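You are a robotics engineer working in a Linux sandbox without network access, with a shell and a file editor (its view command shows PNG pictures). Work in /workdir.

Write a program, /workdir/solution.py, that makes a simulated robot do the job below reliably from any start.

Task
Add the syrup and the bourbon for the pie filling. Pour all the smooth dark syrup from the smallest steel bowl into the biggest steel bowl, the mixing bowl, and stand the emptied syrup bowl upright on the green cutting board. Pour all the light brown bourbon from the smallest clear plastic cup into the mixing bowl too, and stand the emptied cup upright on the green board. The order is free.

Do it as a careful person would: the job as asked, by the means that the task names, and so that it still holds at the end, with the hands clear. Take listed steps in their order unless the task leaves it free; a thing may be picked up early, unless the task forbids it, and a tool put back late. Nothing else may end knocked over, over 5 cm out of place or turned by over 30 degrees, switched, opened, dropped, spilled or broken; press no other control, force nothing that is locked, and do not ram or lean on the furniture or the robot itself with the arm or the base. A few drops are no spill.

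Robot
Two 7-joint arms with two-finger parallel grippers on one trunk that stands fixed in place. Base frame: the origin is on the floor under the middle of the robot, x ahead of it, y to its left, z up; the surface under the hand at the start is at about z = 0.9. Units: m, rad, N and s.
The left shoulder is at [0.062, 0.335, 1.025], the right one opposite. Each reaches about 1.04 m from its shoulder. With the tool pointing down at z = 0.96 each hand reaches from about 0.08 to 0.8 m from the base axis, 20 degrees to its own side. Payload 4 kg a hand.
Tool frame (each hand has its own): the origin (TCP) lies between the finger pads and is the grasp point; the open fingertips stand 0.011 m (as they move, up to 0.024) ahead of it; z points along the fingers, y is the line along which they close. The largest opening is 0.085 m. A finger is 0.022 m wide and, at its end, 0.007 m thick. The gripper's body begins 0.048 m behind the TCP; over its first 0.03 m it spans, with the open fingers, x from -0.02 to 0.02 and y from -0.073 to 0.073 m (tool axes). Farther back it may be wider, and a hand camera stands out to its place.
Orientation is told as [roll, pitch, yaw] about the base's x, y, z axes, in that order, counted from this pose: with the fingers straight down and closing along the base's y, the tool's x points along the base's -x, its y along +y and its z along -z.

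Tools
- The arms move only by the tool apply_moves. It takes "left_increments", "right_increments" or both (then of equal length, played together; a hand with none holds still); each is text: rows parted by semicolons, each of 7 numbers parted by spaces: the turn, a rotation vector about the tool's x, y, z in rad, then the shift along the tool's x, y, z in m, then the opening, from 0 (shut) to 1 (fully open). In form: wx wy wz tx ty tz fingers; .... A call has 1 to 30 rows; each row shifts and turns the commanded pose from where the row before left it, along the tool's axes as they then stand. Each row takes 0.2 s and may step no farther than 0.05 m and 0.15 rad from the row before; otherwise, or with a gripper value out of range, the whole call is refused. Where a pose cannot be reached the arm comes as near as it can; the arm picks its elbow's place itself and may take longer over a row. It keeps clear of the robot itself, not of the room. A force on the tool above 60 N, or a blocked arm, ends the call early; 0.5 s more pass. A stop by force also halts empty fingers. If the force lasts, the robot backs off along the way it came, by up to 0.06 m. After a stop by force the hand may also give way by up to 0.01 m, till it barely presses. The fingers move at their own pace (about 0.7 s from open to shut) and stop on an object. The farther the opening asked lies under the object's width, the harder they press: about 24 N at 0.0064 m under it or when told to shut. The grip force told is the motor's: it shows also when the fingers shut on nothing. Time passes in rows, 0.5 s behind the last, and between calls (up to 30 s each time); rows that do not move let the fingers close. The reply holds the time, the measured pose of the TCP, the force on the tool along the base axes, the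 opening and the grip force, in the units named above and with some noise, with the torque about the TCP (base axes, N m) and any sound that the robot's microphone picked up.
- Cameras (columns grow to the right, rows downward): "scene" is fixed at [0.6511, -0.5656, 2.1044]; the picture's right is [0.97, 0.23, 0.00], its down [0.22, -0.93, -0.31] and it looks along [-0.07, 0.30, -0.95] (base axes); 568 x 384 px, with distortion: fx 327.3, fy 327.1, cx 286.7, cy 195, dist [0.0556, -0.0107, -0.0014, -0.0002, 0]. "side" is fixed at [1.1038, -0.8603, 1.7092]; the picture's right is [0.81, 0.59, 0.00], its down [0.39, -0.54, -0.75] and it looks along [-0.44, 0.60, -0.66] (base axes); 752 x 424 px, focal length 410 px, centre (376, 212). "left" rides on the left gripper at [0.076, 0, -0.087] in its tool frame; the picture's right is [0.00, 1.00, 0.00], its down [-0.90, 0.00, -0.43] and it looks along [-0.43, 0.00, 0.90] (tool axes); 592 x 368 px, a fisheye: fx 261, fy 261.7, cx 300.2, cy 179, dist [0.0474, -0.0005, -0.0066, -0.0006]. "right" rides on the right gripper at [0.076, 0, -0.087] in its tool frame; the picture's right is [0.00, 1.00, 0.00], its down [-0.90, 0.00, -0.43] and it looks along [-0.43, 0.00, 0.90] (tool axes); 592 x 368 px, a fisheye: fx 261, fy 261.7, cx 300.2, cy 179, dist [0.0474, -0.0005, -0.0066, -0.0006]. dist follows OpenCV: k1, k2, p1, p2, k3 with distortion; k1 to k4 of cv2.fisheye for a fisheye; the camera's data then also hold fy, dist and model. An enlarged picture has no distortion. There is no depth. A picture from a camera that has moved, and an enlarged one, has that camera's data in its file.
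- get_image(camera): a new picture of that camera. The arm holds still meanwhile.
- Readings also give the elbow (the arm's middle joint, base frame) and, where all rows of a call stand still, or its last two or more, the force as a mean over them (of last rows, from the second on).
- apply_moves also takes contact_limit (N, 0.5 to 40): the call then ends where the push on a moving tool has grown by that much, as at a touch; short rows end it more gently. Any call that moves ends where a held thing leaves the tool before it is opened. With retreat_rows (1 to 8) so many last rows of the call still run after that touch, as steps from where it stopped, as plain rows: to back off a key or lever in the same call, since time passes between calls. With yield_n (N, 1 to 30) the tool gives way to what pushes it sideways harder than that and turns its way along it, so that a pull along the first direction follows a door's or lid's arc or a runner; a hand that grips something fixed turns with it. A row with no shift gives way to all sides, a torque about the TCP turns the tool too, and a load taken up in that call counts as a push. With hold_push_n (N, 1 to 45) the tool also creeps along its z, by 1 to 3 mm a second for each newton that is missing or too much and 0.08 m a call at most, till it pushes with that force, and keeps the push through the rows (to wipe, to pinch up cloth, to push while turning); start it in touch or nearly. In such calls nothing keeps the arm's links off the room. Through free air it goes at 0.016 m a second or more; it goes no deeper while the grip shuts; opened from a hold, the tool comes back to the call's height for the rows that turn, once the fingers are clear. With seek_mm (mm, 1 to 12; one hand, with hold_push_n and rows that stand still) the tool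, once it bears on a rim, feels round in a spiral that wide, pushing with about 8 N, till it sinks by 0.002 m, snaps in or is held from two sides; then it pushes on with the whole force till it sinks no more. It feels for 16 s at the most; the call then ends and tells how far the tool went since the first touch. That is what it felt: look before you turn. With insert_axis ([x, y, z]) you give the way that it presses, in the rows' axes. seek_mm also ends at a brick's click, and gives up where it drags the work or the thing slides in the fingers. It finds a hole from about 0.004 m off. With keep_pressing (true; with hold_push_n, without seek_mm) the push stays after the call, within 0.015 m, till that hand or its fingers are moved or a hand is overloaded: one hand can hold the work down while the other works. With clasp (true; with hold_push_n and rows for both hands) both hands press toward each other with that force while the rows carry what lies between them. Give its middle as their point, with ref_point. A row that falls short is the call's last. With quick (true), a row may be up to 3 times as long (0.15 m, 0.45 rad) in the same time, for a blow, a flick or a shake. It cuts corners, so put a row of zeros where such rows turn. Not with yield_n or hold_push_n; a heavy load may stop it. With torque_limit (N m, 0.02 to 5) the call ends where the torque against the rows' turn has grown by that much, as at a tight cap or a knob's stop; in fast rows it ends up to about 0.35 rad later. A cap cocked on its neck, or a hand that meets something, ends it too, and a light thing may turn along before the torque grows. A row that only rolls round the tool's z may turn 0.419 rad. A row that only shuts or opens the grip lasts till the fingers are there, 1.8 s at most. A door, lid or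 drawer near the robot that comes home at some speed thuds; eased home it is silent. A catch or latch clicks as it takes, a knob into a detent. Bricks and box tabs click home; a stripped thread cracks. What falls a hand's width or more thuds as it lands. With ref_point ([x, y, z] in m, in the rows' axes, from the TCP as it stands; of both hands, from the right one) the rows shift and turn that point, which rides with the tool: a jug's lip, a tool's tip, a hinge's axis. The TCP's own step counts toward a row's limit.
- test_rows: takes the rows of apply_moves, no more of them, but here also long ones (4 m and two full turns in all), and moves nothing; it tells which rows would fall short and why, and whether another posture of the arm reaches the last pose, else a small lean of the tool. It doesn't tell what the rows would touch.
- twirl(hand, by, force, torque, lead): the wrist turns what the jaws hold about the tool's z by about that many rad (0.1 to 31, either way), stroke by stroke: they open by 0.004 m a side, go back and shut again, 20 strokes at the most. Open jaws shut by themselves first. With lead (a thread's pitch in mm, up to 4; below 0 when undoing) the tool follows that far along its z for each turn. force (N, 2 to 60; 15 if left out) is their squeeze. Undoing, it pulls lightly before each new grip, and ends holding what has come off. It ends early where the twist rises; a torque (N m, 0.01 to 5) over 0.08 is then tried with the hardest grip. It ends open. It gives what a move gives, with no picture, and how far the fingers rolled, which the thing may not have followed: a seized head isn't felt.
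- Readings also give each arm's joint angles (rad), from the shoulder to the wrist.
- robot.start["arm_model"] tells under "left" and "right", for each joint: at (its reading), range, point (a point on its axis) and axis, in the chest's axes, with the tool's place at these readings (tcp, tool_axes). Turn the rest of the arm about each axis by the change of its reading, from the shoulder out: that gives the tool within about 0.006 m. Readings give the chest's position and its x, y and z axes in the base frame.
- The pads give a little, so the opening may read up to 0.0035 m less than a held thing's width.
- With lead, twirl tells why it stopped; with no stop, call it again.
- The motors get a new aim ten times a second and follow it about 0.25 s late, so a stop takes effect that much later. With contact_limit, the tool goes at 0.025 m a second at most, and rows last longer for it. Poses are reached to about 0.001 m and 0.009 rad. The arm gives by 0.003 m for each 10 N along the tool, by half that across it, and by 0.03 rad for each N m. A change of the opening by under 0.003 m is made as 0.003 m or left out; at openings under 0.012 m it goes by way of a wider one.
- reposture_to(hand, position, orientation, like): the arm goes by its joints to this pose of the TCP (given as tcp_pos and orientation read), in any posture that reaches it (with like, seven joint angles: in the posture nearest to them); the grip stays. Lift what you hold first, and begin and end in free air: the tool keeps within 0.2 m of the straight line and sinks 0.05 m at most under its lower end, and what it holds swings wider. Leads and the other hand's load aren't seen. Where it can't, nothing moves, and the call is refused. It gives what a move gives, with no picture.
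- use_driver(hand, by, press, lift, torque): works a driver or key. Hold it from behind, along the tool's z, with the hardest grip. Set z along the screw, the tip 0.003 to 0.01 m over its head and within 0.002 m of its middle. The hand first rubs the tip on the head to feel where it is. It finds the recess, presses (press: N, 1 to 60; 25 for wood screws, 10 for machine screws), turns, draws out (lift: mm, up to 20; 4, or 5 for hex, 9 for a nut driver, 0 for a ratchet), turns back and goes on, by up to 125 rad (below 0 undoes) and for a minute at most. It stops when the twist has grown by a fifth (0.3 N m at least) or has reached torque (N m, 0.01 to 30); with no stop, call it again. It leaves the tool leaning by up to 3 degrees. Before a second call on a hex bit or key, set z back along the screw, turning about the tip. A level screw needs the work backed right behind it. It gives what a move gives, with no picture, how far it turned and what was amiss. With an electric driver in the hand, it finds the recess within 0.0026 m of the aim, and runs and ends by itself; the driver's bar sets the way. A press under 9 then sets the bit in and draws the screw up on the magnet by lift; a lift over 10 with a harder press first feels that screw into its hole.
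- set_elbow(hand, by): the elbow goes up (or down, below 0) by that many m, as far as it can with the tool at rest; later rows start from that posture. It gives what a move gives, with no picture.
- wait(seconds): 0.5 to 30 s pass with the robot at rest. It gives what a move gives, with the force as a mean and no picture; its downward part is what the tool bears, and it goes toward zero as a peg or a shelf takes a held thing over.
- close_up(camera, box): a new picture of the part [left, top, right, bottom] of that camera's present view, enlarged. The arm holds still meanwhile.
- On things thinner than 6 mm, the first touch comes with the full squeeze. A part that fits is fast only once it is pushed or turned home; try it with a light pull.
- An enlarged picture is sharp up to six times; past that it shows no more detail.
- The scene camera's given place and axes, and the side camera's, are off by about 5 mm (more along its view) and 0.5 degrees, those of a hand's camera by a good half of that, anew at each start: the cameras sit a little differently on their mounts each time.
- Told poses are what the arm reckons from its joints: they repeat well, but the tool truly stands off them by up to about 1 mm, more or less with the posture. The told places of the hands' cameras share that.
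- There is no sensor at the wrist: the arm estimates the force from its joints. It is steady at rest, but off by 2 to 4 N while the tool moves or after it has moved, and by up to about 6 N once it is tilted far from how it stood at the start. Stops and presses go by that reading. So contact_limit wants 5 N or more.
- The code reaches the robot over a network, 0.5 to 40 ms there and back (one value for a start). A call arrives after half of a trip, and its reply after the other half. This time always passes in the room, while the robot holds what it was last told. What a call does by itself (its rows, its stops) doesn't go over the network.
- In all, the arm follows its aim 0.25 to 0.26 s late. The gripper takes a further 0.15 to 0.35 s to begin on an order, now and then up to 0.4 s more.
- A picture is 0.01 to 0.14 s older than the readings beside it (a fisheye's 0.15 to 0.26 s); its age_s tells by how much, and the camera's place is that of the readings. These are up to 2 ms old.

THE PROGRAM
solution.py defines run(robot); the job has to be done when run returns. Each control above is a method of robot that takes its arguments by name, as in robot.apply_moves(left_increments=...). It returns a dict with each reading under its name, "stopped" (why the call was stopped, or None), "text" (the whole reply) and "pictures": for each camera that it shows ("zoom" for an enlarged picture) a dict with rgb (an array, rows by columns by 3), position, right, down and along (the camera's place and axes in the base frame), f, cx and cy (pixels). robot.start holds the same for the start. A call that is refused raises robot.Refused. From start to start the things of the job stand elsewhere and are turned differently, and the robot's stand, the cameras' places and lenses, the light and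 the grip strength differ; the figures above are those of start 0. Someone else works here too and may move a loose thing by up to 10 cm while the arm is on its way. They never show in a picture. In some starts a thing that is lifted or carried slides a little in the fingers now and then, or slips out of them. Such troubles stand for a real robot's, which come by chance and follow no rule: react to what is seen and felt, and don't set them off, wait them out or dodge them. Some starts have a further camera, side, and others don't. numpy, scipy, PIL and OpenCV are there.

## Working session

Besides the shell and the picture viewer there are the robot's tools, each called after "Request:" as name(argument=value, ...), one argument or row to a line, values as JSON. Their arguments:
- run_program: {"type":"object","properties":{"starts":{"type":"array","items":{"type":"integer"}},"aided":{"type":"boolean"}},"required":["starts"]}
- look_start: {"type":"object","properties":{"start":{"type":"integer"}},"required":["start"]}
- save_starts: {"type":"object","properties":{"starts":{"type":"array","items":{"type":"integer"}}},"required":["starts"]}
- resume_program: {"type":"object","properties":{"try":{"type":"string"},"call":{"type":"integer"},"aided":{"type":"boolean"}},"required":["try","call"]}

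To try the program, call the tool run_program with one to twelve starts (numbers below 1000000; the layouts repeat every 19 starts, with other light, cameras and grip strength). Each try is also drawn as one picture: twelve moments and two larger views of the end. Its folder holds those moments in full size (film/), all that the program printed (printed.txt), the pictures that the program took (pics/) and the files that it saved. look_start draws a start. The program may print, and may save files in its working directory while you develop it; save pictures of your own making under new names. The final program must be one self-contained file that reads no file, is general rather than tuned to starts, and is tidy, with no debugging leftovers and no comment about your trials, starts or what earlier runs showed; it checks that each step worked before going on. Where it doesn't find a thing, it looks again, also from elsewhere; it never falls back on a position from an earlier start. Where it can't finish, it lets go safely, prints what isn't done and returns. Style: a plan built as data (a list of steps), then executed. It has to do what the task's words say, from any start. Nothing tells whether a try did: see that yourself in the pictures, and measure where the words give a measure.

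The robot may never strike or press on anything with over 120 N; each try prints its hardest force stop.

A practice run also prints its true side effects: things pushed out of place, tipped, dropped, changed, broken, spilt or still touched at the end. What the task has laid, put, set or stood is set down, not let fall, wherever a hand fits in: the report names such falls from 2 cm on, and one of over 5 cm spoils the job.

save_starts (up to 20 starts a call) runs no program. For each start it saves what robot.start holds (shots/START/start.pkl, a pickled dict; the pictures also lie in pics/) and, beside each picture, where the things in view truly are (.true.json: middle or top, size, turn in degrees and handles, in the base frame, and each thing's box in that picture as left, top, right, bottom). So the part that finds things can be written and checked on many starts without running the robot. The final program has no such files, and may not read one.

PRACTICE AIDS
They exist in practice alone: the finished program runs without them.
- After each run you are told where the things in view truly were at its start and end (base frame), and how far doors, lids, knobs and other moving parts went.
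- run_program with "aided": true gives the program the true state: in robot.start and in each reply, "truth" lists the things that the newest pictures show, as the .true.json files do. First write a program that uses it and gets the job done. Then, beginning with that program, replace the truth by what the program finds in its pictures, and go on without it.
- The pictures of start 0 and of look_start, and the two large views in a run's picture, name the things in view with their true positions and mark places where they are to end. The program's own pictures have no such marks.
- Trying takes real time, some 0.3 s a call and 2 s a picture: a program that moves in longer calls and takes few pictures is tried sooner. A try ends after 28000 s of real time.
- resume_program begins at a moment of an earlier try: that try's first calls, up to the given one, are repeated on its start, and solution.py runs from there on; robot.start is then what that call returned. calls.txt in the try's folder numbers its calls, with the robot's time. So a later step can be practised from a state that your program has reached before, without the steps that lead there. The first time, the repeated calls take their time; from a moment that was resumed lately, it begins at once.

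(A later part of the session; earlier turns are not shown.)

Request:
run_program(
  starts=[3014,3015,3016,3017,3018,3019,3020,3021,3022,3023,3024,3025],
)

```text
start 3014: the program ran to its end; ended at 528 s after 358 calls; force stops 0; side effects: none; picture: runs/035_start3014/film.png
truly, at the start (base frame, m): syrup bowl middle [0.834, 0.28, 0.924], turned -33.0 degrees; mixing bowl middle [0.525, -0.198, 0.969], turned 90.0 degrees; green cutting board top [0.467, -0.364, 0.914], turned 90.0 degrees; portion cup middle [0.997, -0.172, 0.923], turned -143.0 degrees; chocolate chip bowl middle [0.438, 0.404, 0.929], turned 90.0 degrees; side towel middle [0.275, 0.351, 0.919], its own corners [[0.189, 0.233, 0.932], [0.226, 0.248, 0.925], [0.308, 0.246, 0.932], [0.302, 0.242, 0.927]], 15% lying open; pecan bowl middle [0.52, 0.245, 0.926], turned 90.0 degrees; egg yolk middle [0.397, 0.041, 0.909]; egg bowl middle [0.408, 0.02, 0.929], turned 90.0 degrees; egg yolk middle [0.432, 0.02, 0.909]; sugar cup middle [0.56, 0.052, 0.938], turned 90.0 degrees; egg yolk middle [0.396, 0.0, 0.909]; butter cup middle [0.663, 0.113, 0.938], turned 90.0 degrees; cutting board middle [0.467, -0.364, 0.908], turned 92.0 degrees; non-slip mat middle [0.514, -0.335, 0.901], turned 91.0 degrees
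truly, at the end (base frame, m): syrup bowl middle [0.292, -0.324, 0.939], turned -136.0 degrees; mixing bowl middle [0.525, -0.198, 0.969], turned 90.0 degrees; portion cup middle [1.029, -0.165, 0.923], turned -141.0 degrees; rubber spatula middle [0.472, -0.599, 0.92], turned 2.0 degrees; balloon whisk middle [0.479, -0.483, 0.942], turned -2.0 degrees; pastry shell middle [0.517, -0.887, 0.927], turned 90.0 degrees; tart dish middle [0.517, -0.887, 0.922], turned 90.0 degrees; sheet pan middle [0.517, -0.905, 0.913], turned 87.0 degrees
Trouble in the step 'stand the bourbon cup on the board': no free place on the board is in reach for the bourbon cup.
Trouble in the step 'stand the bourbon cup on the board': no free place on the board is in reach for the bourbon cup.
Trouble in the step 'stand the bourbon cup on the board': no free place on the board is in reach for the bourbon cup.
Trouble in the step 'stand the bourbon cup on the board': no free place on the board is in reach for the bourbon cup.
Trouble in the step 'stand the bourbon cup on the board': no free place on the board is in reach for the bourbon cup.
Trouble in the step 'stand the bourbon cup on the board': no free place on the board is in reach for the bourbon cup.
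Not done: pick up the bourbon cup.
Not done: stand the bourbon cup on the board.
Not done: see the empty bourbon cup on the board.

start 3015: the program ran to its end; ended at 210 s after 116 calls; force stops 0; side effects: none; picture: runs/035_start3015/film.png
truly, at the start (base frame, m): syrup bowl middle [0.874, 0.175, 0.924], turned 141.0 degrees; mixing bowl middle [0.525, -0.298, 0.969], turned 90.0 degrees; green cutting board top [0.467, -0.464, 0.914], turned 90.0 degrees; portion cup middle [0.855, -0.253, 0.923], turned 20.0 degrees; chocolate chip bowl middle [0.438, 0.304, 0.929], turned 90.0 degrees; side towel middle [0.275, 0.251, 0.919], its own corners [[0.189, 0.133, 0.932], [0.227, 0.148, 0.925], [0.308, 0.146, 0.932], [0.302, 0.141, 0.927]], 15% lying open; pecan bowl middle [0.52, 0.145, 0.926], turned 90.0 degrees; egg bowl middle [0.408, -0.08, 0.929], turned 90.0 degrees; egg yolk middle [0.396, -0.1, 0.909]; egg yolk middle [0.397, -0.059, 0.909]; egg yolk middle [0.432, -0.08, 0.909]
truly, at the end (base frame, m): syrup bowl middle [0.332, -0.469, 0.939], turned 49.0 degrees; mixing bowl middle [0.525, -0.298, 0.969], turned 90.0 degrees; green cutting board top [0.467, -0.464, 0.914], turned 90.0 degrees; portion cup middle [0.3, -0.252, 0.938], turned -56.0 degrees; balloon whisk middle [0.479, -0.583, 0.942], turned -2.0 degrees; rubber spatula middle [0.472, -0.699, 0.92], turned 2.0 degrees
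The job is done.

start 3016: the program ran to its end; ended at 207 s after 126 calls; force stops 0; side effects: none; picture: runs/035_start3016/film.png
truly, at the start (base frame, m): syrup bowl middle [0.881, 0.215, 0.924], turned 115.0 degrees; mixing bowl middle [0.475, -0.248, 0.969], turned 90.0 degrees; green cutting board top [0.417, -0.414, 0.914], turned 90.0 degrees; portion cup middle [0.853, 0.047, 0.923], turned 22.0 degrees; chocolate chip bowl middle [0.388, 0.354, 0.929], turned 90.0 degrees; side towel middle [0.225, 0.301, 0.919], its own corners [[0.139, 0.183, 0.932], [0.176, 0.198, 0.925], [0.258, 0.196, 0.932], [0.252, 0.192, 0.927]], 15% lying open; pecan bowl middle [0.47, 0.195, 0.926], turned 90.0 degrees; egg bowl middle [0.358, -0.03, 0.929], turned 90.0 degrees; egg yolk middle [0.346, -0.05, 0.909]; egg yolk middle [0.382, -0.03, 0.909]; egg yolk middle [0.347, -0.009, 0.909]; sugar cup middle [0.51, 0.002, 0.938], turned 90.0 degrees; butter cup middle [0.613, 0.063, 0.938], turned 90.0 degrees; cutting board middle [0.417, -0.414, 0.908], turned 92.0 degrees; non-slip mat middle [0.464, -0.385, 0.901], turned 91.0 degrees
truly, at the end (base frame, m): syrup bowl middle [0.24, -0.188, 0.939], turned -6.0 degrees; mixing bowl middle [0.475, -0.248, 0.969], turned 90.0 degrees; green cutting board top [0.417, -0.414, 0.914], turned 90.0 degrees; portion cup middle [0.25, -0.441, 0.938], turned -49.0 degrees; rubber spatula middle [0.422, -0.649, 0.92], turned 2.0 degrees; balloon whisk middle [0.429, -0.533, 0.942], turned -2.0 degrees; pastry shell middle [0.467, -0.937, 0.927], turned 90.0 degrees; tart dish middle [0.467, -0.937, 0.922], turned 90.0 degrees; sheet pan middle [0.467, -0.955, 0.913], turned 87.0 degrees
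The job is done.

start 3017: the program ran to its end; ended at 400 s after 235 calls; force stops 0; side effects: none; picture: runs/035_start3017/film.png
truly, at the start (base frame, m): syrup bowl middle [0.834, 0.293, 0.924], turned 102.0 degrees; mixing bowl middle [0.475, -0.298, 0.969], turned 90.0 degrees; green cutting board top [0.417, -0.464, 0.914], turned 90.0 degrees; portion cup middle [0.899, -0.206, 0.923], turned 147.0 degrees; pecan bowl middle [0.47, 0.145, 0.926], turned 90.0 degrees; egg bowl middle [0.358, -0.08, 0.929], turned 90.0 degrees; egg yolk middle [0.346, -0.1, 0.909]; egg yolk middle [0.347, -0.059, 0.909]; sugar cup middle [0.51, -0.048, 0.938], turned 90.0 degrees; chocolate chip bowl middle [0.388, 0.304, 0.929], turned 90.0 degrees; egg yolk middle [0.382, -0.08, 0.909]; side towel middle [0.225, 0.251, 0.919], its own corners [[0.139, 0.133, 0.932], [0.176, 0.148, 0.925], [0.258, 0.146, 0.932], [0.252, 0.142, 0.927]], 15% lying open; butter cup middle [0.613, 0.013, 0.938], turned 90.0 degrees; cutting board middle [0.417, -0.464, 0.908], turned 92.0 degrees
truly, at the end (base frame, m): syrup bowl middle [0.235, -0.234, 0.939], turned 0.0 degrees; mixing bowl middle [0.475, -0.298, 0.969], turned 90.0 degrees; green cutting board top [0.417, -0.464, 0.914], turned 90.0 degrees; portion cup middle [0.295, -0.441, 0.938], turned -156.0 degrees; balloon whisk middle [0.429, -0.583, 0.942], turned -2.0 degrees; rubber spatula middle [0.422, -0.699, 0.92], turned 2.0 degrees; pastry shell middle [0.467, -0.987, 0.927], turned 90.0 degrees; tart dish middle [0.467, -0.987, 0.922], turned 90.0 degrees
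Trouble in the step 'see the empty syrup bowl on the board': the syrup bowl is not on the board.
Trouble in the step 'pick up the syrup bowl': the syrup bowl has moved.
Trouble in the step 'pick up the syrup bowl': the left hand didn't get there: stopped in row 5 (left hand): the force on the tool changed by as much as was asked; the commanded pose now lies on the row's line, as far along as the tool got.
Trouble in the step 'pick up the syrup bowl': the syrup bowl has moved.
Trouble in the step 'pick up the syrup bowl': the right hand didn't get there: stopped in row 5 (right hand): the force on the tool changed by as much as was asked; the commanded pose now lies on the row's line, as far along as the tool got.
Trouble in the step 'pick up the syrup bowl': the fingers didn't close on the syrup bowl.
Not done: pick up the syrup bowl.
Not done: stand the syrup bowl on the board.
Not done: see the empty syrup bowl on the board.

start 3018: the program ran to its end; ended at 204 s after 117 calls; force stops 0; side effects: none; picture: runs/035_start3018/film.png
truly, at the start (base frame, m): syrup bowl middle [0.801, 0.197, 0.924], turned 47.0 degrees; mixing bowl middle [0.575, -0.298, 0.969], turned 90.0 degrees; green cutting board top [0.517, -0.464, 0.914], turned 90.0 degrees; portion cup middle [0.98, -0.231, 0.923], turned -37.0 degrees; side towel middle [0.325, 0.251, 0.919], its own corners [[0.239, 0.133, 0.932], [0.277, 0.148, 0.925], [0.358, 0.146, 0.932], [0.352, 0.141, 0.927]], 15% lying open; chocolate chip bowl middle [0.488, 0.304, 0.929], turned 90.0 degrees; pecan bowl middle [0.57, 0.145, 0.926], turned 90.0 degrees; egg yolk middle [0.446, -0.1, 0.909]; egg bowl middle [0.458, -0.08, 0.929], turned 90.0 degrees; egg yolk middle [0.447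, -0.059, 0.909]; egg yolk middle [0.482, -0.08, 0.909]
truly, at the end (base frame, m): syrup bowl middle [0.383, -0.469, 0.939], turned 45.0 degrees; mixing bowl middle [0.575, -0.298, 0.969], turned 90.0 degrees; green cutting board top [0.517, -0.464, 0.914], turned 90.0 degrees; portion cup middle [0.352, -0.247, 0.938], turned -85.0 degrees; balloon whisk middle [0.529, -0.583, 0.942], turned -2.0 degrees; rubber spatula middle [0.522, -0.699, 0.92], turned 2.0 degrees
The job is done.

start 3019: the program ran to its end; ended at 207 s after 116 calls; force stops 0; side effects: none; picture: runs/035_start3019/film.png
truly, at the start (base frame, m): syrup bowl middle [0.83, 0.231, 0.924], turned 25.0 degrees; mixing bowl middle [0.475, -0.298, 0.969], turned 90.0 degrees; green cutting board top [0.417, -0.464, 0.914], turned 90.0 degrees; portion cup middle [0.932, -0.086, 0.923], turned 176.0 degrees; chocolate chip bowl middle [0.388, 0.304, 0.929], turned 90.0 degrees; side towel middle [0.225, 0.251, 0.919], its own corners [[0.139, 0.133, 0.932], [0.176, 0.148, 0.925], [0.258, 0.146, 0.932], [0.252, 0.142, 0.927]], 15% lying open; pecan bowl middle [0.47, 0.145, 0.926], turned 90.0 degrees; egg bowl middle [0.358, -0.08, 0.929], turned 90.0 degrees; egg yolk middle [0.346, -0.1, 0.909]; egg yolk middle [0.382, -0.08, 0.909]; egg yolk middle [0.347, -0.059, 0.909]; sugar cup middle [0.51, -0.048, 0.938], turned 90.0 degrees; butter cup middle [0.613, 0.013, 0.938], turned 90.0 degrees
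truly, at the end (base frame, m): syrup bowl middle [0.233, -0.238, 0.939], turned -84.0 degrees; mixing bowl middle [0.475, -0.298, 0.969], turned 90.0 degrees; green cutting board top [0.417, -0.464, 0.914], turned 90.0 degrees; portion cup middle [0.26, -0.407, 0.938], turned -131.0 degrees; balloon whisk middle [0.429, -0.583, 0.942], turned -2.0 degrees; rubber spatula middle [0.422, -0.699, 0.92], turned 2.0 degrees; pastry shell middle [0.467, -0.987, 0.927], turned 90.0 degrees; tart dish middle [0.467, -0.987, 0.922], turned 90.0 degrees
The job is done.

start 3020: the program ran to its end; ended at 206 s after 116 calls; force stops 0; side effects: none; picture: runs/035_start3020/film.png
truly, at the start (base frame, m): syrup bowl middle [0.91, 0.201, 0.924], turned 87.0 degrees; mixing bowl middle [0.525, -0.248, 0.969], turned 90.0 degrees; green cutting board top [0.467, -0.414, 0.914], turned 90.0 degrees; portion cup middle [0.869, -0.336, 0.923], turned -116.0 degrees; chocolate chip bowl middle [0.438, 0.354, 0.929], turned 90.0 degrees; pecan bowl middle [0.52, 0.195, 0.926], turned 90.0 degrees; side towel middle [0.275, 0.301, 0.919], its own corners [[0.189, 0.183, 0.932], [0.227, 0.198, 0.925], [0.308, 0.196, 0.932], [0.302, 0.191, 0.927]], 15% lying open; butter cup middle [0.663, 0.063, 0.938], turned 90.0 degrees; sugar cup middle [0.56, 0.002, 0.938], turned 90.0 degrees; egg bowl middle [0.408, -0.03, 0.929], turned 90.0 degrees; egg yolk middle [0.396, -0.05, 0.909]; egg yolk middle [0.397, -0.009, 0.909]; egg yolk middle [0.432, -0.03, 0.909]; cutting board middle [0.467, -0.414, 0.908], turned 92.0 degrees
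truly, at the end (base frame, m): syrup bowl middle [0.33, -0.408, 0.939], turned -5.0 degrees; mixing bowl middle [0.525, -0.248, 0.969], turned 90.0 degrees; green cutting board top [0.467, -0.414, 0.914], turned 90.0 degrees; portion cup middle [0.283, -0.288, 0.938], turned -21.0 degrees; balloon whisk middle [0.479, -0.533, 0.942], turned -2.0 degrees; rubber spatula middle [0.472, -0.649, 0.92], turned 1.0 degrees; pastry shell middle [0.517, -0.937, 0.927], turned 90.0 degrees; tart dish middle [0.517, -0.937, 0.922], turned 90.0 degrees
The job is done.

start 3021: the program ran to its end; ended at 204 s after 115 calls; force stops 0; side effects: none; picture: runs/035_start3021/film.png
truly, at the start (base frame, m): syrup bowl middle [0.793, 0.238, 0.924], turned -93.0 degrees; mixing bowl middle [0.525, -0.248, 0.969], turned 90.0 degrees; green cutting board top [0.467, -0.414, 0.914], turned 90.0 degrees; portion cup middle [0.855, 0.101, 0.923], turned 119.0 degrees; egg bowl middle [0.408, -0.03, 0.929], turned 90.0 degrees; egg yolk middle [0.396, -0.05, 0.909]; egg yolk middle [0.432, -0.03, 0.909]; egg yolk middle [0.397, -0.009, 0.909]; chocolate chip bowl middle [0.438, 0.354, 0.929], turned 90.0 degrees; sugar cup middle [0.56, 0.002, 0.938], turned 90.0 degrees; side towel middle [0.275, 0.301, 0.919], its own corners [[0.189, 0.183, 0.932], [0.227, 0.198, 0.925], [0.308, 0.196, 0.932], [0.302, 0.191, 0.927]], 15% lying open
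truly, at the end (base frame, m): syrup bowl middle [0.33, -0.416, 0.939], turned -170.0 degrees; mixing bowl middle [0.525, -0.248, 0.969], turned 90.0 degrees; green cutting board top [0.467, -0.414, 0.914], turned 90.0 degrees; portion cup middle [0.293, -0.194, 0.938], turned 85.0 degrees; balloon whisk middle [0.479, -0.533, 0.942], turned -2.0 degrees; rubber spatula middle [0.472, -0.649, 0.92], turned 2.0 degrees; pastry shell middle [0.517, -0.937, 0.927], turned 90.0 degrees; tart dish middle [0.517, -0.937, 0.922], turned 90.0 degrees
The job is done.

start 3022: the program ran to its end; ended at 208 s after 116 calls; force stops 0; side effects: none; picture: runs/035_start3022/film.png
truly, at the start (base frame, m): syrup bowl middle [0.895, 0.205, 0.924], turned 171.0 degrees; mixing bowl middle [0.525, -0.248, 0.969], turned 90.0 degrees; green cutting board top [0.467, -0.414, 0.914], turned 90.0 degrees; portion cup middle [0.816, 0.02, 0.923], turned 134.0 degrees; chocolate chip bowl middle [0.438, 0.354, 0.929], turned 90.0 degrees; side towel middle [0.275, 0.301, 0.919], its own corners [[0.189, 0.183, 0.932], [0.226, 0.198, 0.925], [0.308, 0.196, 0.932], [0.302, 0.192, 0.927]], 15% lying open; pecan bowl middle [0.52, 0.195, 0.926], turned 90.0 degrees; egg bowl middle [0.408, -0.03, 0.929], turned 90.0 degrees; egg yolk middle [0.396, -0.05, 0.909]; egg yolk middle [0.432, -0.03, 0.909]; egg yolk middle [0.397, -0.009, 0.909]; sugar cup middle [0.56, 0.002, 0.938], turned 90.0 degrees; butter cup middle [0.663, 0.063, 0.938], turned 90.0 degrees
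truly, at the end (base frame, m): syrup bowl middle [0.292, -0.344, 0.939], turned 64.0 degrees; mixing bowl middle [0.525, -0.248, 0.969], turned 90.0 degrees; green cutting board top [0.467, -0.414, 0.914], turned 90.0 degrees; portion cup middle [0.295, -0.192, 0.938], turned 70.0 degrees; balloon whisk middle [0.479, -0.533, 0.942], turned -2.0 degrees; rubber spatula middle [0.472, -0.649, 0.92], turned 2.0 degrees; pastry shell middle [0.517, -0.937, 0.927], turned 90.0 degrees; tart dish middle [0.517, -0.937, 0.922], turned 90.0 degrees
The job is done.

start 3023: the program ran to its end; ended at 213 s after 115 calls; force stops 0; side effects: none; picture: runs/035_start3023/film.png
truly, at the start (base frame, m): syrup bowl middle [0.746, 0.35, 0.924], turned 180.0 degrees; mixing bowl middle [0.475, -0.248, 0.969], turned 90.0 degrees; green cutting board top [0.417, -0.414, 0.914], turned 90.0 degrees; portion cup middle [0.869, 0.031, 0.923], turned -50.0 degrees; egg bowl middle [0.358, -0.03, 0.929], turned 90.0 degrees; pecan bowl middle [0.47, 0.195, 0.926], turned 90.0 degrees; egg yolk middle [0.347, -0.009, 0.909]; egg yolk middle [0.346, -0.05, 0.909]; sugar cup middle [0.51, 0.002, 0.938], turned 90.0 degrees; egg yolk middle [0.382, -0.03, 0.909]; side towel middle [0.225, 0.301, 0.919], its own corners [[0.139, 0.183, 0.932], [0.176, 0.198, 0.925], [0.258, 0.196, 0.932], [0.252, 0.192, 0.927]], 15% lying open; butter cup middle [0.613, 0.063, 0.938], turned 90.0 degrees; chocolate chip bowl middle [0.388, 0.354, 0.929], turned 90.0 degrees; cutting board middle [0.417, -0.414, 0.908], turned 92.0 degrees; non-slip mat middle [0.464, -0.385, 0.901], turned 91.0 degrees
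truly, at the end (base frame, m): syrup bowl middle [0.237, -0.185, 0.939], turned 41.0 degrees; mixing bowl middle [0.475, -0.248, 0.969], turned 90.0 degrees; green cutting board top [0.417, -0.414, 0.914], turned 90.0 degrees; portion cup middle [0.259, -0.428, 0.938], turned -116.0 degrees; rubber spatula middle [0.422, -0.649, 0.92], turned 2.0 degrees; balloon whisk middle [0.429, -0.533, 0.942], turned -2.0 degrees; pastry shell middle [0.467, -0.937, 0.927], turned 90.0 degrees; tart dish middle [0.467, -0.937, 0.922], turned 90.0 degrees; sheet pan middle [0.467, -0.955, 0.913], turned 87.0 degrees
The job is done.

start 3024: the program ran to its end; ended at 277 s after 160 calls; force stops 0; side effects: none; picture: runs/035_start3024/film.png
truly, at the start (base frame, m): syrup bowl middle [0.738, 0.374, 0.924], turned -17.0 degrees; mixing bowl middle [0.525, -0.248, 0.969], turned 90.0 degrees; green cutting board top [0.467, -0.414, 0.914], turned 90.0 degrees; portion cup middle [0.796, 0.032, 0.923], turned 29.0 degrees; side towel middle [0.275, 0.301, 0.919], its own corners [[0.189, 0.183, 0.932], [0.227, 0.198, 0.925], [0.308, 0.196, 0.932], [0.302, 0.192, 0.927]], 15% lying open; egg bowl middle [0.408, -0.03, 0.929], turned 90.0 degrees; pecan bowl middle [0.52, 0.195, 0.926], turned 90.0 degrees; egg yolk middle [0.396, -0.05, 0.909]; egg yolk middle [0.397, -0.009, 0.909]; egg yolk middle [0.432, -0.03, 0.909]; chocolate chip bowl middle [0.438, 0.354, 0.929], turned 90.0 degrees; sugar cup middle [0.56, 0.002, 0.938], turned 90.0 degrees
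truly, at the end (base frame, m): syrup bowl middle [0.331, -0.411, 0.939], turned -120.0 degrees; mixing bowl middle [0.525, -0.248, 0.969], turned 90.0 degrees; green cutting board top [0.467, -0.414, 0.914], turned 90.0 degrees; portion cup middle [0.301, -0.201, 0.938], turned -38.0 degrees; balloon whisk middle [0.479, -0.533, 0.942], turned -2.0 degrees; rubber spatula middle [0.472, -0.649, 0.92], turned 2.0 degrees; pastry shell middle [0.517, -0.937, 0.927], turned 90.0 degrees; tart dish middle [0.517, -0.937, 0.922], turned 90.0 degrees
Trouble in the step 'pour the syrup into the mixing bowl': the syrup bowl has slid in the fingers.
The job is done.

start 3025: the program ran to its end; ended at 213 s after 117 calls; force stops 0; side effects: none; picture: runs/035_start3025/film.png
truly, at the start (base frame, m): syrup bowl middle [0.796, 0.112, 0.924], turned -47.0 degrees; mixing bowl middle [0.475, -0.298, 0.969], turned 90.0 degrees; green cutting board top [0.417, -0.464, 0.914], turned 90.0 degrees; portion cup middle [0.931, -0.287, 0.923], turned 63.0 degrees; chocolate chip bowl middle [0.388, 0.304, 0.929], turned 90.0 degrees; side towel middle [0.225, 0.251, 0.919], its own corners [[0.139, 0.133, 0.932], [0.177, 0.148, 0.925], [0.258, 0.146, 0.932], [0.252, 0.141, 0.927]], 15% lying open; pecan bowl middle [0.47, 0.145, 0.926], turned 90.0 degrees; egg bowl middle [0.358, -0.08, 0.929], turned 90.0 degrees; egg yolk middle [0.346, -0.1, 0.909]; egg yolk middle [0.382, -0.08, 0.909]; egg yolk middle [0.347, -0.059, 0.909]; cutting board middle [0.417, -0.464, 0.908], turned 92.0 degrees; butter cup middle [0.613, 0.013, 0.938], turned 90.0 degrees
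truly, at the end (base frame, m): syrup bowl middle [0.235, -0.242, 0.939], turned -136.0 degrees; mixing bowl middle [0.475, -0.298, 0.969], turned 90.0 degrees; green cutting board top [0.417, -0.464, 0.914], turned 90.0 degrees; portion cup middle [0.263, -0.396, 0.938], turned 123.0 degrees; balloon whisk middle [0.429, -0.583, 0.942], turned -2.0 degrees; rubber spatula middle [0.422, -0.699, 0.92], turned 2.0 degrees; pastry shell middle [0.467, -0.987, 0.927], turned 90.0 degrees; tart dish middle [0.467, -0.987, 0.922], turned 90.0 degrees
The job is done.
```

View /workdir/runs/035_start3014/film.png

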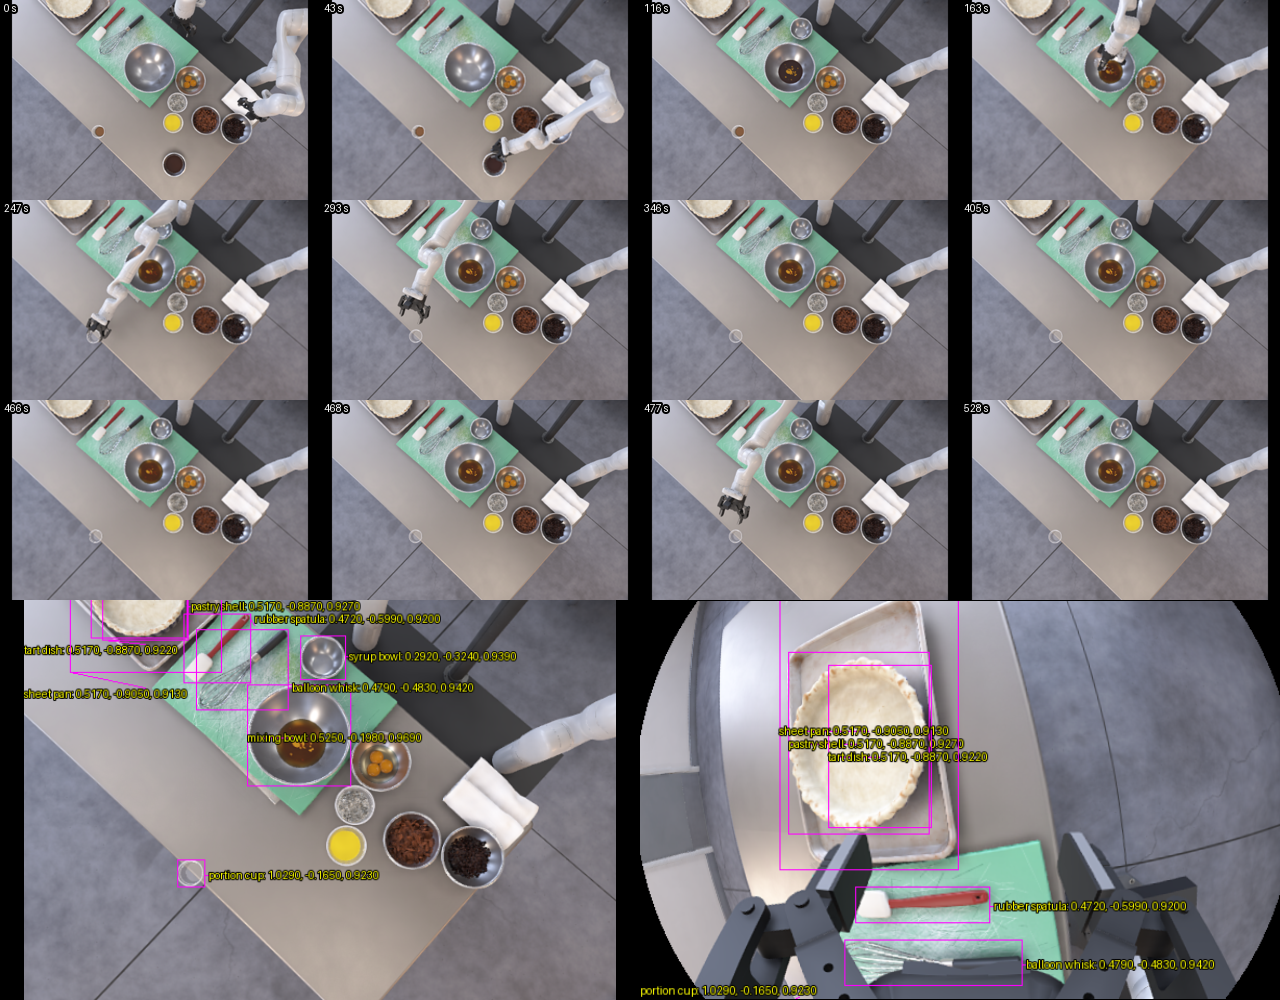

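View /workdir/runs/035_start3017/film.png

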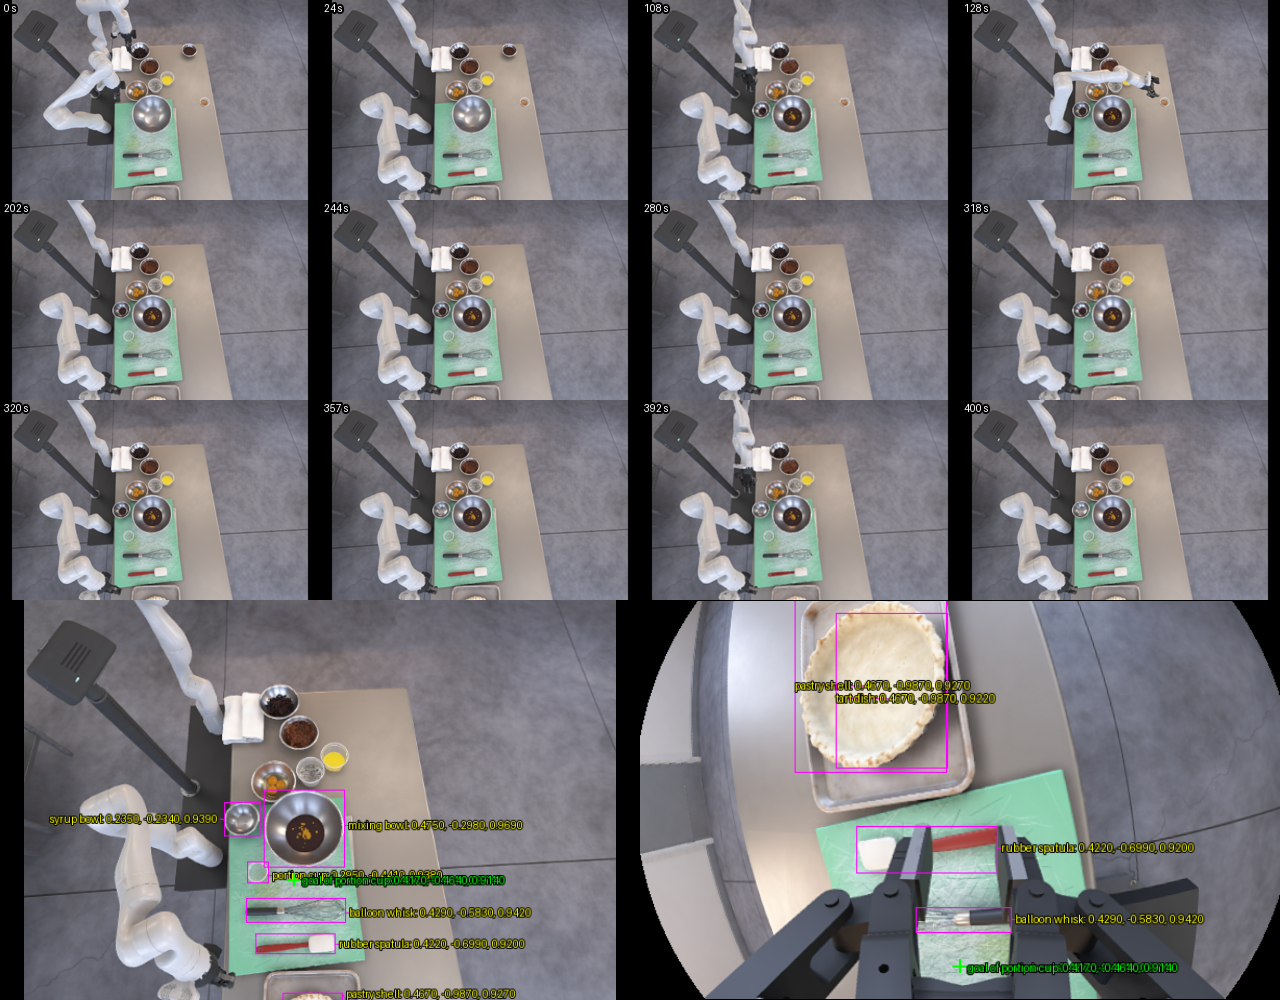

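```bash
cd /workdir && ls dev && cat dev/build.sh && ls runs/035_start3014 && ls runs/035_start3014/pics | head -100 && cut -c1-170 runs/035_start3014/calls.txt | sed -n 1,130p
```

```text
__pycache__
a.txt
ana1.py
b.txt
build.sh
core.py
diag.py
ends.py
grid.py
kin.py
m0.png
m1.png
m2.png
m3.png
mont.py
null.py
p1_geometry.py
p2_vision.py
p3_planning.py
p4_body.py
p5_job.py
prof.py
ring0.py
ring1.py
show.py
t_50.py
t_board.py
t_board2.py
t_drift.py
t_elb.py
t_fill.py
t_fing.py
t_fing2.py
t_fing3.py
t_held.py
t_mask.py
t_mast.py
t_mix.py
t_moved.py
t_p3.py
t_plan.py
t_res.py
t_round.py
t_sink.py
t_slide.py
t_why.py
t_why3.py
v.png
wrap.py
wrap2.py
wrap3.py
#!/bin/bash
cd /workdir/dev; cat p1_geometry.py p2_vision.py p3_planning.py p4_body.py p5_job.py > core.py
if [ "$1" = final ]; then cp core.py ../solution.py; else cat core.py wrap.py > ../solution.py; fi
python3 -c "import ast;ast.parse(open('../solution.py').read())"
calls.txt
film
film.png
pics
printed.txt
solution.py
000_left.json
000_left.png
000_right.json
000_right.png
000_scene.json
000_scene.png
000_side.json
000_side.png
001_scene.json
001_scene.png
002_zoom.json
002_zoom.png
003_zoom.json
003_zoom.png
004_zoom.json
004_zoom.png
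005_zoom.json
005_zoom.png
011_scene.json
011_scene.png
012_zoom.json
012_zoom.png
013_scene.json
013_scene.png
014_zoom.json
014_zoom.png
015_scene.json
015_scene.png
016_zoom.json
016_zoom.png
017_scene.json
017_scene.png
018_zoom.json
018_zoom.png
019_scene.json
019_scene.png
020_zoom.json
020_zoom.png
021_scene.json
021_scene.png
026_scene.json
026_scene.png
027_zoom.json
027_zoom.png
029_zoom.json
029_zoom.png
033_zoom.json
033_zoom.png
039_zoom.json
039_zoom.png
040_zoom.json
040_zoom.png
044_zoom.json
044_zoom.png
045_zoom.json
045_zoom.png
051_zoom.json
051_zoom.png
054_zoom.json
054_zoom.png
055_zoom.json
055_zoom.png
056_zoom.json
056_zoom.png
059_zoom.json
059_zoom.png
060_zoom.json
060_zoom.png
062_zoom.json
062_zoom.png
069_zoom.json
069_zoom.png
074_scene.json
074_scene.png
075_zoom.json
075_zoom.png
076_scene.json
076_scene.png
077_zoom.json
077_zoom.png
078_scene.json
078_scene.png
079_zoom.json
079_zoom.png
080_scene.json
080_scene.png
081_zoom.json
081_zoom.png
082_scene.json
082_scene.png
087_scene.json
087_scene.png
088_zoom.json
088_zoom.png
090_zoom.json
090_zoom.png
094_zoom.json
094_zoom.png
100_zoom.json
100_zoom.png
1 0.6 s get_image
2 0.8 s close_up
3 0.8 s close_up
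4 0.9 s close_up
5 1.0 s close_up
6 2.2 s apply_moves
7 8.4 s reposture_to
8 18.6 s reposture_to
9 18.6 s get_image
10 18.7 s close_up
11 18.9 s get_image
12 19.1 s close_up
13 19.2 s get_image
14 20.5 s close_up
15 20.6 s get_image
16 21.9 s close_up
17 22.0 s get_image
18 22.1 s close_up
19 22.3 s get_image
20 31.4 s reposture_to
21 32.9 s apply_moves
22 33.9 s wait
23 34.0 s get_image
24 35.2 s close_up
25 37.8 s apply_moves
26 37.8 s close_up
27 38.8 s apply_moves
28 42.7 s apply_moves
29 42.8 s close_up
30 44.1 s apply_moves
31 45.2 s wait
32 47.5 s apply_moves
33 53.0 s apply_moves
34 53.1 s close_up
35 53.2 s close_up
36 59.9 s apply_moves
37 62.9 s apply_moves
38 62.9 s close_up
39 63.0 s close_up
40 69.6 s apply_moves
41 74.2 s apply_moves
42 78.7 s wait
43 78.7 s close_up
44 84.9 s apply_moves
45 85.0 s close_up
46 85.1 s close_up
47 85.2 s close_up
48 91.0 s apply_moves
49 91.0 s close_up
50 91.1 s close_up
51 94.2 s apply_moves
52 94.3 s close_up
53 95.6 s apply_moves
54 98.8 s apply_moves
55 100.1 s apply_moves
56 101.1 s wait
57 103.7 s apply_moves
58 103.7 s close_up
59 105.9 s apply_moves
60 114.1 s reposture_to
61 114.2 s get_image
62 114.4 s close_up
63 114.5 s get_image
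64 115.7 s close_up
65 115.8 s get_image
66 117.1 s close_up
67 117.2 s get_image
68 117.3 s close_up
69 117.5 s get_image
70 124.0 s reposture_to
71 124.7 s apply_moves
72 125.8 s wait
73 125.8 s get_image
74 127.0 s close_up
75 129.8 s apply_moves
76 129.8 s close_up
77 130.8 s apply_moves
78 134.8 s apply_moves
79 134.8 s close_up
80 136.0 s apply_moves
81 137.0 s wait
82 139.3 s apply_moves
83 145.5 s apply_moves
84 145.5 s close_up
85 145.7 s close_up
86 152.4 s apply_moves
87 154.1 s apply_moves
88 155.1 s apply_moves
89 156.1 s wait
90 156.1 s close_up
91 156.3 s close_up
92 162.9 s apply_moves
93 167.4 s apply_moves
94 171.9 s wait
95 172.0 s close_up
96 178.2 s apply_moves
97 178.2 s close_up
98 178.4 s close_up
99 178.5 s close_up
100 180.2 s set_elbow
101 180.2 s close_up
102 180.3 s close_up
103 182.3 s set_elbow
104 182.4 s close_up
105 182.5 s close_up
106 185.2 s set_elbow
107 185.2 s close_up
108 185.3 s close_up
109 186.7 s set_elbow
110 188.3 s wait
111 189.2 s apply_moves
112 190.2 s apply_moves
113 190.2 s close_up
114 190.3 s close_up
115 191.7 s set_elbow
116 198.2 s apply_moves
117 201.2 s apply_moves
118 204.7 s apply_moves
119 204.7 s close_up
120 206.1 s apply_moves
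121 210.2 s apply_moves
122 211.4 s apply_moves
123 212.4 s wait
124 214.9 s apply_moves
125 217.6 s apply_moves
126 222.3 s reposture_to
127 222.3 s get_image
128 222.5 s close_up
129 222.6 s get_image
130 223.8 s close_up
```

```bash
cd /workdir && cat dev/wrap.py; echo ------; cat dev/t_why3.py; echo ------; cat dev/t_plan.py; echo -----; cat dev/t_board2.py; echo ----; cat dev/show.py; cat dev/mont.py
```

```text
# ======== practice logging (not part of the program)
import sys as _sys, time as _time, pickle as _pickle
_N = {"syrup bowl": "syrup bowl", "bourbon cup": "portion cup", "mixing bowl": "mixing bowl"}
_log = open("log.txt", "w", buffering=1)
_S = {"truth": {}, "pic": 0, "t": 0, "n": 0}
def L(*a): print("%6.1f" % _S["t"], *a, file=_log)
def mm(v): return np.round(np.asarray(v) * 1e3, 1).tolist()
class _Proxy:
    def __init__(s, r):
        s._r = r; s.start = r.start; s.Refused = r.Refused; s._take(r.start)
    def _take(s, rep):
        _S["t"] = rep.get("t", _S["t"])
        for t in rep.get("truth", []):
            old = _S["truth"].get(t["name"])
            if old and "centre" in t and t["name"] != "egg yolk" and t["name"] != _S.get("holding") and np.linalg.norm(np.subtract(t["centre"], old["centre"])) > 0.0025:
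                L("  TRUTH moved", t["name"], old["centre"], "->", t["centre"], t.get("tilt"))
            _S["truth"][t["name"]] = t
    def __getattr__(s, n):
        def call(**k):
            _S["n"] += 1
            t0 = _time.time()
            try: rep = getattr(s._r, n)(**k); c = _S.setdefault("times", {}).setdefault(n, [0, 0]); c[0] += 1; c[1] = round(c[1] + _time.time() - t0, 1)
            except s.Refused as e:
                L("  REFUSED", n, e); raise
            s._take(rep)
            extra = [(a, b) for a, b in rep.items() if a not in ("text", "truth", "pictures", "stopped", "taken", "t") and not a.startswith(("left_", "right_", "chest")) and "allow a turn" not in a and n != "close_up"]
            extra = [e for e in extra if not e[0].startswith("stopped")]
            if rep.get("stopped") or extra: L("  call", _S["n"], n, str(rep.get("stopped")).replace("the force on the tool changed by as much as was asked; the commanded pose now lies on the row's line, as far along as the tool got", "touch")[:200], str(extra)[:250])
            for p in rep.get("pictures", {}).values(): p["n"] = _S["n"]
            return rep
        return call
def _true(v):
    t = _S["truth"].get(_N[v.name]); return t
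def _wrap(obj, name, after):
    f = getattr(obj, name)
    def g(*a, **k):
        r = f(*a, **k); after(r, *a, **k); return r
    setattr(obj, name, g)
def _save(kind, **k):
    k["picture"] = dict(k["picture"], rgb=cv2.imencode(".png", k["picture"]["rgb"])[1], open=cv2.imencode(".png", k["picture"]["open"])[1])
    _pickle.dump(k, open("d_%03d_%s.pkl" % (_S["n"], kind), "wb"))
def _measure(r, self, camera, vessel, guess, span):
    t = _true(vessel); e = mm(r[1][:2] - t["centre"][:2]) if t else np.round(r[1], 3)
    L("measure", _S["n"], camera, vessel.name, "span %.0f" % (span * 1e3), "score %.2f" % r[0], "err", e, "brown %.2f" % r[2])
    _save("measure", picture=_S["last"], camera=camera, vessel=vessel.name, guess=guess, span=span, true=t, found=r[1])
_wrap(Kitchen, "measure", _measure)
_sif = seat_in_fingers
def seat_in_fingers(picture, vessel, tool, held):
    s, seat = _sif(picture, vessel, tool, held); t = _true(vessel); h = _S["cook"].hold
    frame, f = tool @ held, tool @ seat
    c = lambda F: F[:3, 3] - F[:3, 2] * (vessel.height - 0.001) / 2
    b = _S["cook"].body
    L("held", _S["n"], vessel.name, "score %.2f" % s, "w", (b.width(h.hand), b.squeeze(h.hand)) if h else None, "lean exp %.0f est %.0f" % (np.degrees(lean_of(frame)), np.degrees(lean_of(f))),
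      *(("true", t["tilt"], "exp-true", mm(c(frame) - t["centre"]), "est-true", mm(c(f) - t["centre"])) if t else ("est-exp", mm(c(f) - c(frame)))), "brown %.2f" % brown_share(picture, vessel, f),
      "gap %.0f mm %.0f deg" % tuple(np.array(gap_between(np.linalg.inv(held), np.linalg.inv(seat))) * [1e3, 57.3]))
    _save("held", picture=picture, vessel=vessel.name, frame=frame, found=f, true=t, tool=tool)
    return s, seat
def _way(kind):
    def after(r, self, vessel, *a, **k):
        if _sys._getframe(2).f_code.co_name != "choose_grip": L("way", kind, "cost %.1f" % r.cost, "q", np.round(r.last_joints, 2).tolist(), *(np.round(np.degrees(r.stops[1:])) if kind == "pour" else [np.round(r.stops[2][:3, 3], 3), np.round(r.stops[2][:3, 2], 2)]))
    return after
_wrap(Planner, "pour", _way("pour")); _wrap(Planner, "stand", _way("stand"))
_wrap(Cook, "choose_grip", lambda r, self, v: L("grip", v.name, r[0], v.grips.index(r[1]), "cost %.1f" % r[2].cost, np.round(r[2].stops[2][:3, 2], 2), np.round(r[2].first_joints, 2).tolist()))
_wrap(Cook, "__init__", lambda r, self, robot: _S.update(cook=self))
def _clutter(r, self, *a):
    L("board", _S["n"], "slim", len(self.slim), "bulky", len(self.bulky), "corners", np.round(self.corners[:, :2], 3).tolist())
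    _pickle.dump(dict(corners=self.corners, slim=self.slim[::3], bulky=self.bulky[::3], rims={v.name: m for v, m in self.rims.items()}, others=self.others, err=dict(self.body.errors), n=_S["n"]), open("d_%03d_board.pkl" % _S["n"], "wb"))
_wrap(Kitchen, "scan_board", _clutter)
_cu = Body.close_up
def _close_up(self, camera, points):
    p = _cu(self, camera, points)
    if _sys._getframe(1).f_code.co_name == "scan_board": _save("boardpic", picture=p)
    _S["last"] = p
    return p
Body.close_up = _close_up
def _fingers(r, self, hand, opening):
    L("fingers", _S["n"], hand, opening, "w", self.width(hand), "force", self.state[hand + "_grip_force"], "tcp", self.state[hand + "_tcp_pos"], [(n, t["centre"], t["tilt"]) for n, t in _S["truth"].items() if n in ("syrup bowl", "portion cup") and np.linalg.norm(self.tool(hand)[:3, 3] - t["centre"]) < 0.12])
    near = [n for n, t in _S["truth"].items() if n in ("syrup bowl", "portion cup") and np.linalg.norm(self.tool(hand)[:3, 3] - t["centre"]) < 0.1]
    _S["holding"] = near[0] if opening < 0.2 + 0.6 * (near == ["portion cup"]) and near else None
_wrap(Body, "set_fingers", _fingers)
_wrap(Kitchen, "note_others", lambda r, self: L("others", [(np.round(m[:2], 3).tolist(), round(float(x), 3)) for m, x in self.others]))
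_wrap(Planner, "allows", lambda r, *a, **k: r or L("NOT ALLOWED"))
_play = Body.play
def _play2(self, hand, path, **o):
    q0 = self.joints(hand); r = _play(self, hand, path, **o)
    if len(path) > 3:
        pred = self.arms[hand].follow(q0, path[None])[0][0, -1]; q = self.joints(hand)
        if np.abs(q - pred).max() > 0.12: L("drift", _S["n"], hand, np.round(q0, 2).tolist(), "->", np.round(q, 2).tolist(), "pred", np.round(pred, 2).tolist())
        _S.setdefault("plays", []).append((hand, q0, path, q, r)); _pickle.dump(_S["plays"], open("plays.pkl", "wb"))
    return r
Body.play = _play2
_wrap(Body, "raise_elbow", lambda r, self, hand, by: L("elbow", hand, by, np.round(self.joints(hand), 2).tolist(), self.state[hand + "_elbow"]))
_wrap(Body, "__init__", lambda r, self, robot: L("hand camera errors", {k: mm(v) for k, v in self.errors.items()}, "cameras", list(self.cameras)))
_print = print
def print(*a, **k):
    if "file" not in k: L("PRINT", *a)
    _print(*a, **k)
_run = run
def run(robot):
    t0 = _time.time()
    try: _run(_Proxy(robot))
    finally: L("end; real %.0f s, cpu %.0f s" % (_time.time() - t0, _time.process_time()), _S["times"])
------
from t_why import *
c,T=world(3); k=c.kitchen; v=BOURBON_CUP
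print('park tool',c.body.arms['right'].chain(np.array(c.body.state['right_joint angles']))[0][:3,2:].round(2).T)
for off in ((4,0),(1.3,1.9),(0,0)):
    k.rims[BOURBON_CUP]=np.r_[T['portion cup']['centre'][:2],.945]+np.r_[off,0]/1e3; k.rims[SYRUP_BOWL]=np.r_[.329,-.408,.962]
    k.others=[(np.r_[m,.976 if r<.07 else .956],r) for m,r in [([0.522, 0.198], 0.08), ([0.41, -0.028], 0.084), ([0.444, 0.362], 0.088), ([0.562, 0.002], 0.058), ([0.668, 0.066], 0.058), ([0.114, 0.23], 0.058)]]
    print(off)
    for hand,gi in (('right',1),('right',2),('right',0),('right',4),('left',4),('left',2)):
        P=c.planner(hand,v); g=v.grips[gi]; LAST.clear()
        w=P.pick(v,g,k.rims[v]); print(hand,gi,round(w.cost,1),w.stops[2][:3,2].round(2))
        idx=np.argsort(LAST[0]['cost']+LAST[1]['cost']+500*LAST[0]['unfit']+500*LAST[1]['unfit'])[:1]; rows(LAST[0],idx); rows(LAST[1],idx)
------
import pickle,json,sys,time,types
from core import *
import core
def world(s):
    st=pickle.load(open(f'../shots/{s}/start.pkl','rb')); T={}
    import glob
    for f in glob.glob(f'../shots/{s}/pics/*.true.json'):
        d=json.load(open(f)); d=d if isinstance(d,list) else d['things']
        for t in d: T[t['name']]=t
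    c=Cook(types.SimpleNamespace(start=st)); k=c.kitchen; c.body.state=dict(st)
    for h in HANDS:
        a=c.body.arms[h]; c.body.state[h+'_joint angles']=[np.radians(65)*np.sign(a.shoulder[1])*a.axes[0,2],0.05,0,1.35,0,1.3,-0.7]
    m=np.array(T['mixing bowl']['centre'][:2]); k.rims[MIXING_BOWL]=np.r_[m,1.022]
    k.others=[(np.r_[m+o,.976 if r<.07 else .956],r) for o,r in (((-.117,.218),.088),((-.005,.443),.08),((-.087,.602),.088),((.035,.25),.058),((.138,.311),.058))]
    b=m+[-.058,-.166]; R=turn_about(Z,np.radians(2))
    k.corners=np.array([[-.235,-.305,0],[.235,-.305,0],[.235,.305,0],[-.235,.305,0]])@R.T+np.r_[b,BOARD_Z]
    def box(c,hx,hy): return np.array([(c[0]+x,c[1]+y,0) for x in np.arange(-hx,hx,.003) for y in np.arange(-hy,hy,.003)])
    k.slim=np.vstack([box(m+[-.046,-.285],.155,.017),box(m+[-.053,-.40],.13,.025)]); k.bulky=box(m+[.03,-.29],.085,.04)
    return c,T
if __name__=='__main__':
  for s in map(int,sys.argv[1:]):
    c,T=world(s); k=c.kitchen; o=[]
    k.rims[BOURBON_CUP]=np.r_[T['portion cup']['centre'][:2],.945]; k.rims[SYRUP_BOWL]=np.r_[T['syrup bowl']['centre'][:2],.948]
    for v in (SYRUP_BOWL,BOURBON_CUP):
        t=time.time(); hand,grip,pick=c.choose_grip(v); t=time.time()-t
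        P=c.planner(hand,v); held=np.linalg.inv(grip.tool)
        pour=P.pour(v,grip,held,pick.last_joints,pick.stops[-1],k.rims[MIXING_BOWL]); sp=k.spots(v)
        stand=P.stand(v,held,pour.last_joints,pour.stops[0],sp); f=(stand.stops[-1]@held)[:3,3]; k.rims[v]=f
        room=sp[np.linalg.norm(sp[:,:2]-f[:2],axis=1).argmin(),2]
        o.append('%s%d pick %.1f pour %.1f stand %.1f at %s room %.0f (%.0fs)'%(hand[0],v.grips.index(grip),pick.cost,pour.cost,stand.cost,(f[:2]-k.rims[MIXING_BOWL][:2]).round(2),room*1e3,t))
    print(s,' | '.join(o),flush=True)
-----
from show import *
import glob
ims=[]
for r in sys.argv[1:]:
    f=sorted(glob.glob(r+'/d_*_boardpic.pkl'))[-1]; d=load(f); b=pickle.load(open(f.replace('boardpic','board'),'rb'))
    pic=d['picture']; im=pic['rgb'][...,::-1].copy()
    for pts,c in ((b['slim'],(0,0,255)),(b['bulky'],(255,0,0))):
        if len(pts):
            p=project(pic,pts).astype(int); ok=(p>=0).all(1)&(p<im.shape[1::-1]).all(1); im[p[ok,1],p[ok,0]]=c
    cv2.polylines(im,[project(pic,b['corners']).astype(int)],True,(0,255,255),1)
    for m,rad in b['others']: ring(im,pic,pose(position=[*m,0.96]),rad,(255,0,255))
    cv2.putText(im,r.split('start')[1],(5,25),0,0.8,(0,255,255),2); ims.append(im)
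montage(ims,4,400)
----
import sys,pickle,cv2,numpy as np
from core import *
V={v.name:v for v in (SYRUP_BOWL,BOURBON_CUP,MIXING_BOWL)}
def load(f):
    d=pickle.load(open(f,'rb')); p=d['picture']; d['picture']=dict(p,rgb=cv2.imdecode(p['rgb'],1)); d['picture']['open']=cv2.imdecode(p['open'],0) if 'open' in p else np.ones(d['picture']['rgb'].shape[:2],np.uint8); return d
def ring(im,pic,frame,r,col,s=1):
    for p in project(pic,carried(frame,circle(r,0,60)))*s: cv2.circle(im,tuple(int(x) for x in p),1,col,-1)
def montage(ims,cols,w,out='v.png'):
    ims=[cv2.resize(im,(w,int(im.shape[0]*w/im.shape[1])),interpolation=cv2.INTER_AREA) for im in ims]
    rows=[]
    for i in range(0,len(ims),cols):
        r=ims[i:i+cols]; h=max(x.shape[0] for x in r)
        r=[np.pad(x,((0,h-x.shape[0]),(0,0),(0,0))) for x in r]
        r+= [np.zeros_like(r[0])]*(cols-len(r)); rows.append(np.hstack(r))
    cv2.imwrite(out,np.vstack(rows))
if __name__=='__main__':
    ims=[]
    for f in sys.argv[3:]:
        d=load(f); pic=d['picture']; im=pic['rgb'][...,::-1].copy(); v=V[d['vessel']]
        fr=d['found'] if np.shape(d['found'])==(4,4) else pose(position=d['found'])
        ring(im,pic,fr,v.rim,(0,0,255))
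        if 'frame' in d: ring(im,pic,d['frame'],v.rim,(0,255,0))
        elif d['true']: ring(im,pic,pose(position=[*d['true']['centre'][:2],fr[2,3]]),v.rim,(0,255,0))
        cv2.putText(im,f.split('/')[-2][4:]+' '+f.split('/')[-1][2:5],(5,25),0,0.8,(0,255,255),2)
        ims.append(im)
    montage(ims,int(sys.argv[1]),int(sys.argv[2]))
import pickle,json,numpy as np,cv2
from PIL import Image
ims=[]
for s in range(19):
    st=pickle.load(open(f'shots/{s}/start.pkl','rb'))
    im=st['pictures']['scene']['rgb'].copy()
    cv2.putText(im,str(s),(5,25),0,1,(255,255,0),2)
    ims.append(cv2.resize(im,(568,384)))
    print(s,list(st['pictures']),st['pictures']['scene']['rgb'].shape,np.round(st['pictures']['scene']['position'],2),st['pictures']['scene']['f'],st['left_tcp_pos'],st['right_tcp_pos'], st['chest position'])
    T={}
    for c in st['pictures']:
        for t in json.load(open(f'shots/{s}/pics/000_{c}.true.json'))['things']: T[t['name']]=t
    for n,t in T.items():
        if n=='egg yolk': continue
        print('    ',n,t.get('centre',t.get('top')),t.get('size'),t.get('yaw'),t.get('foot_top_z'))
ims.append(np.zeros_like(ims[0]))
for k in range(0,20,6):
    x=ims[k:k+6]
    while len(x)<6:x.append(np.zeros_like(ims[0]))
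    Image.fromarray(np.vstack([np.hstack(x[:3]),np.hstack(x[3:])])).save(f'dev/m{k//6}.png')
```

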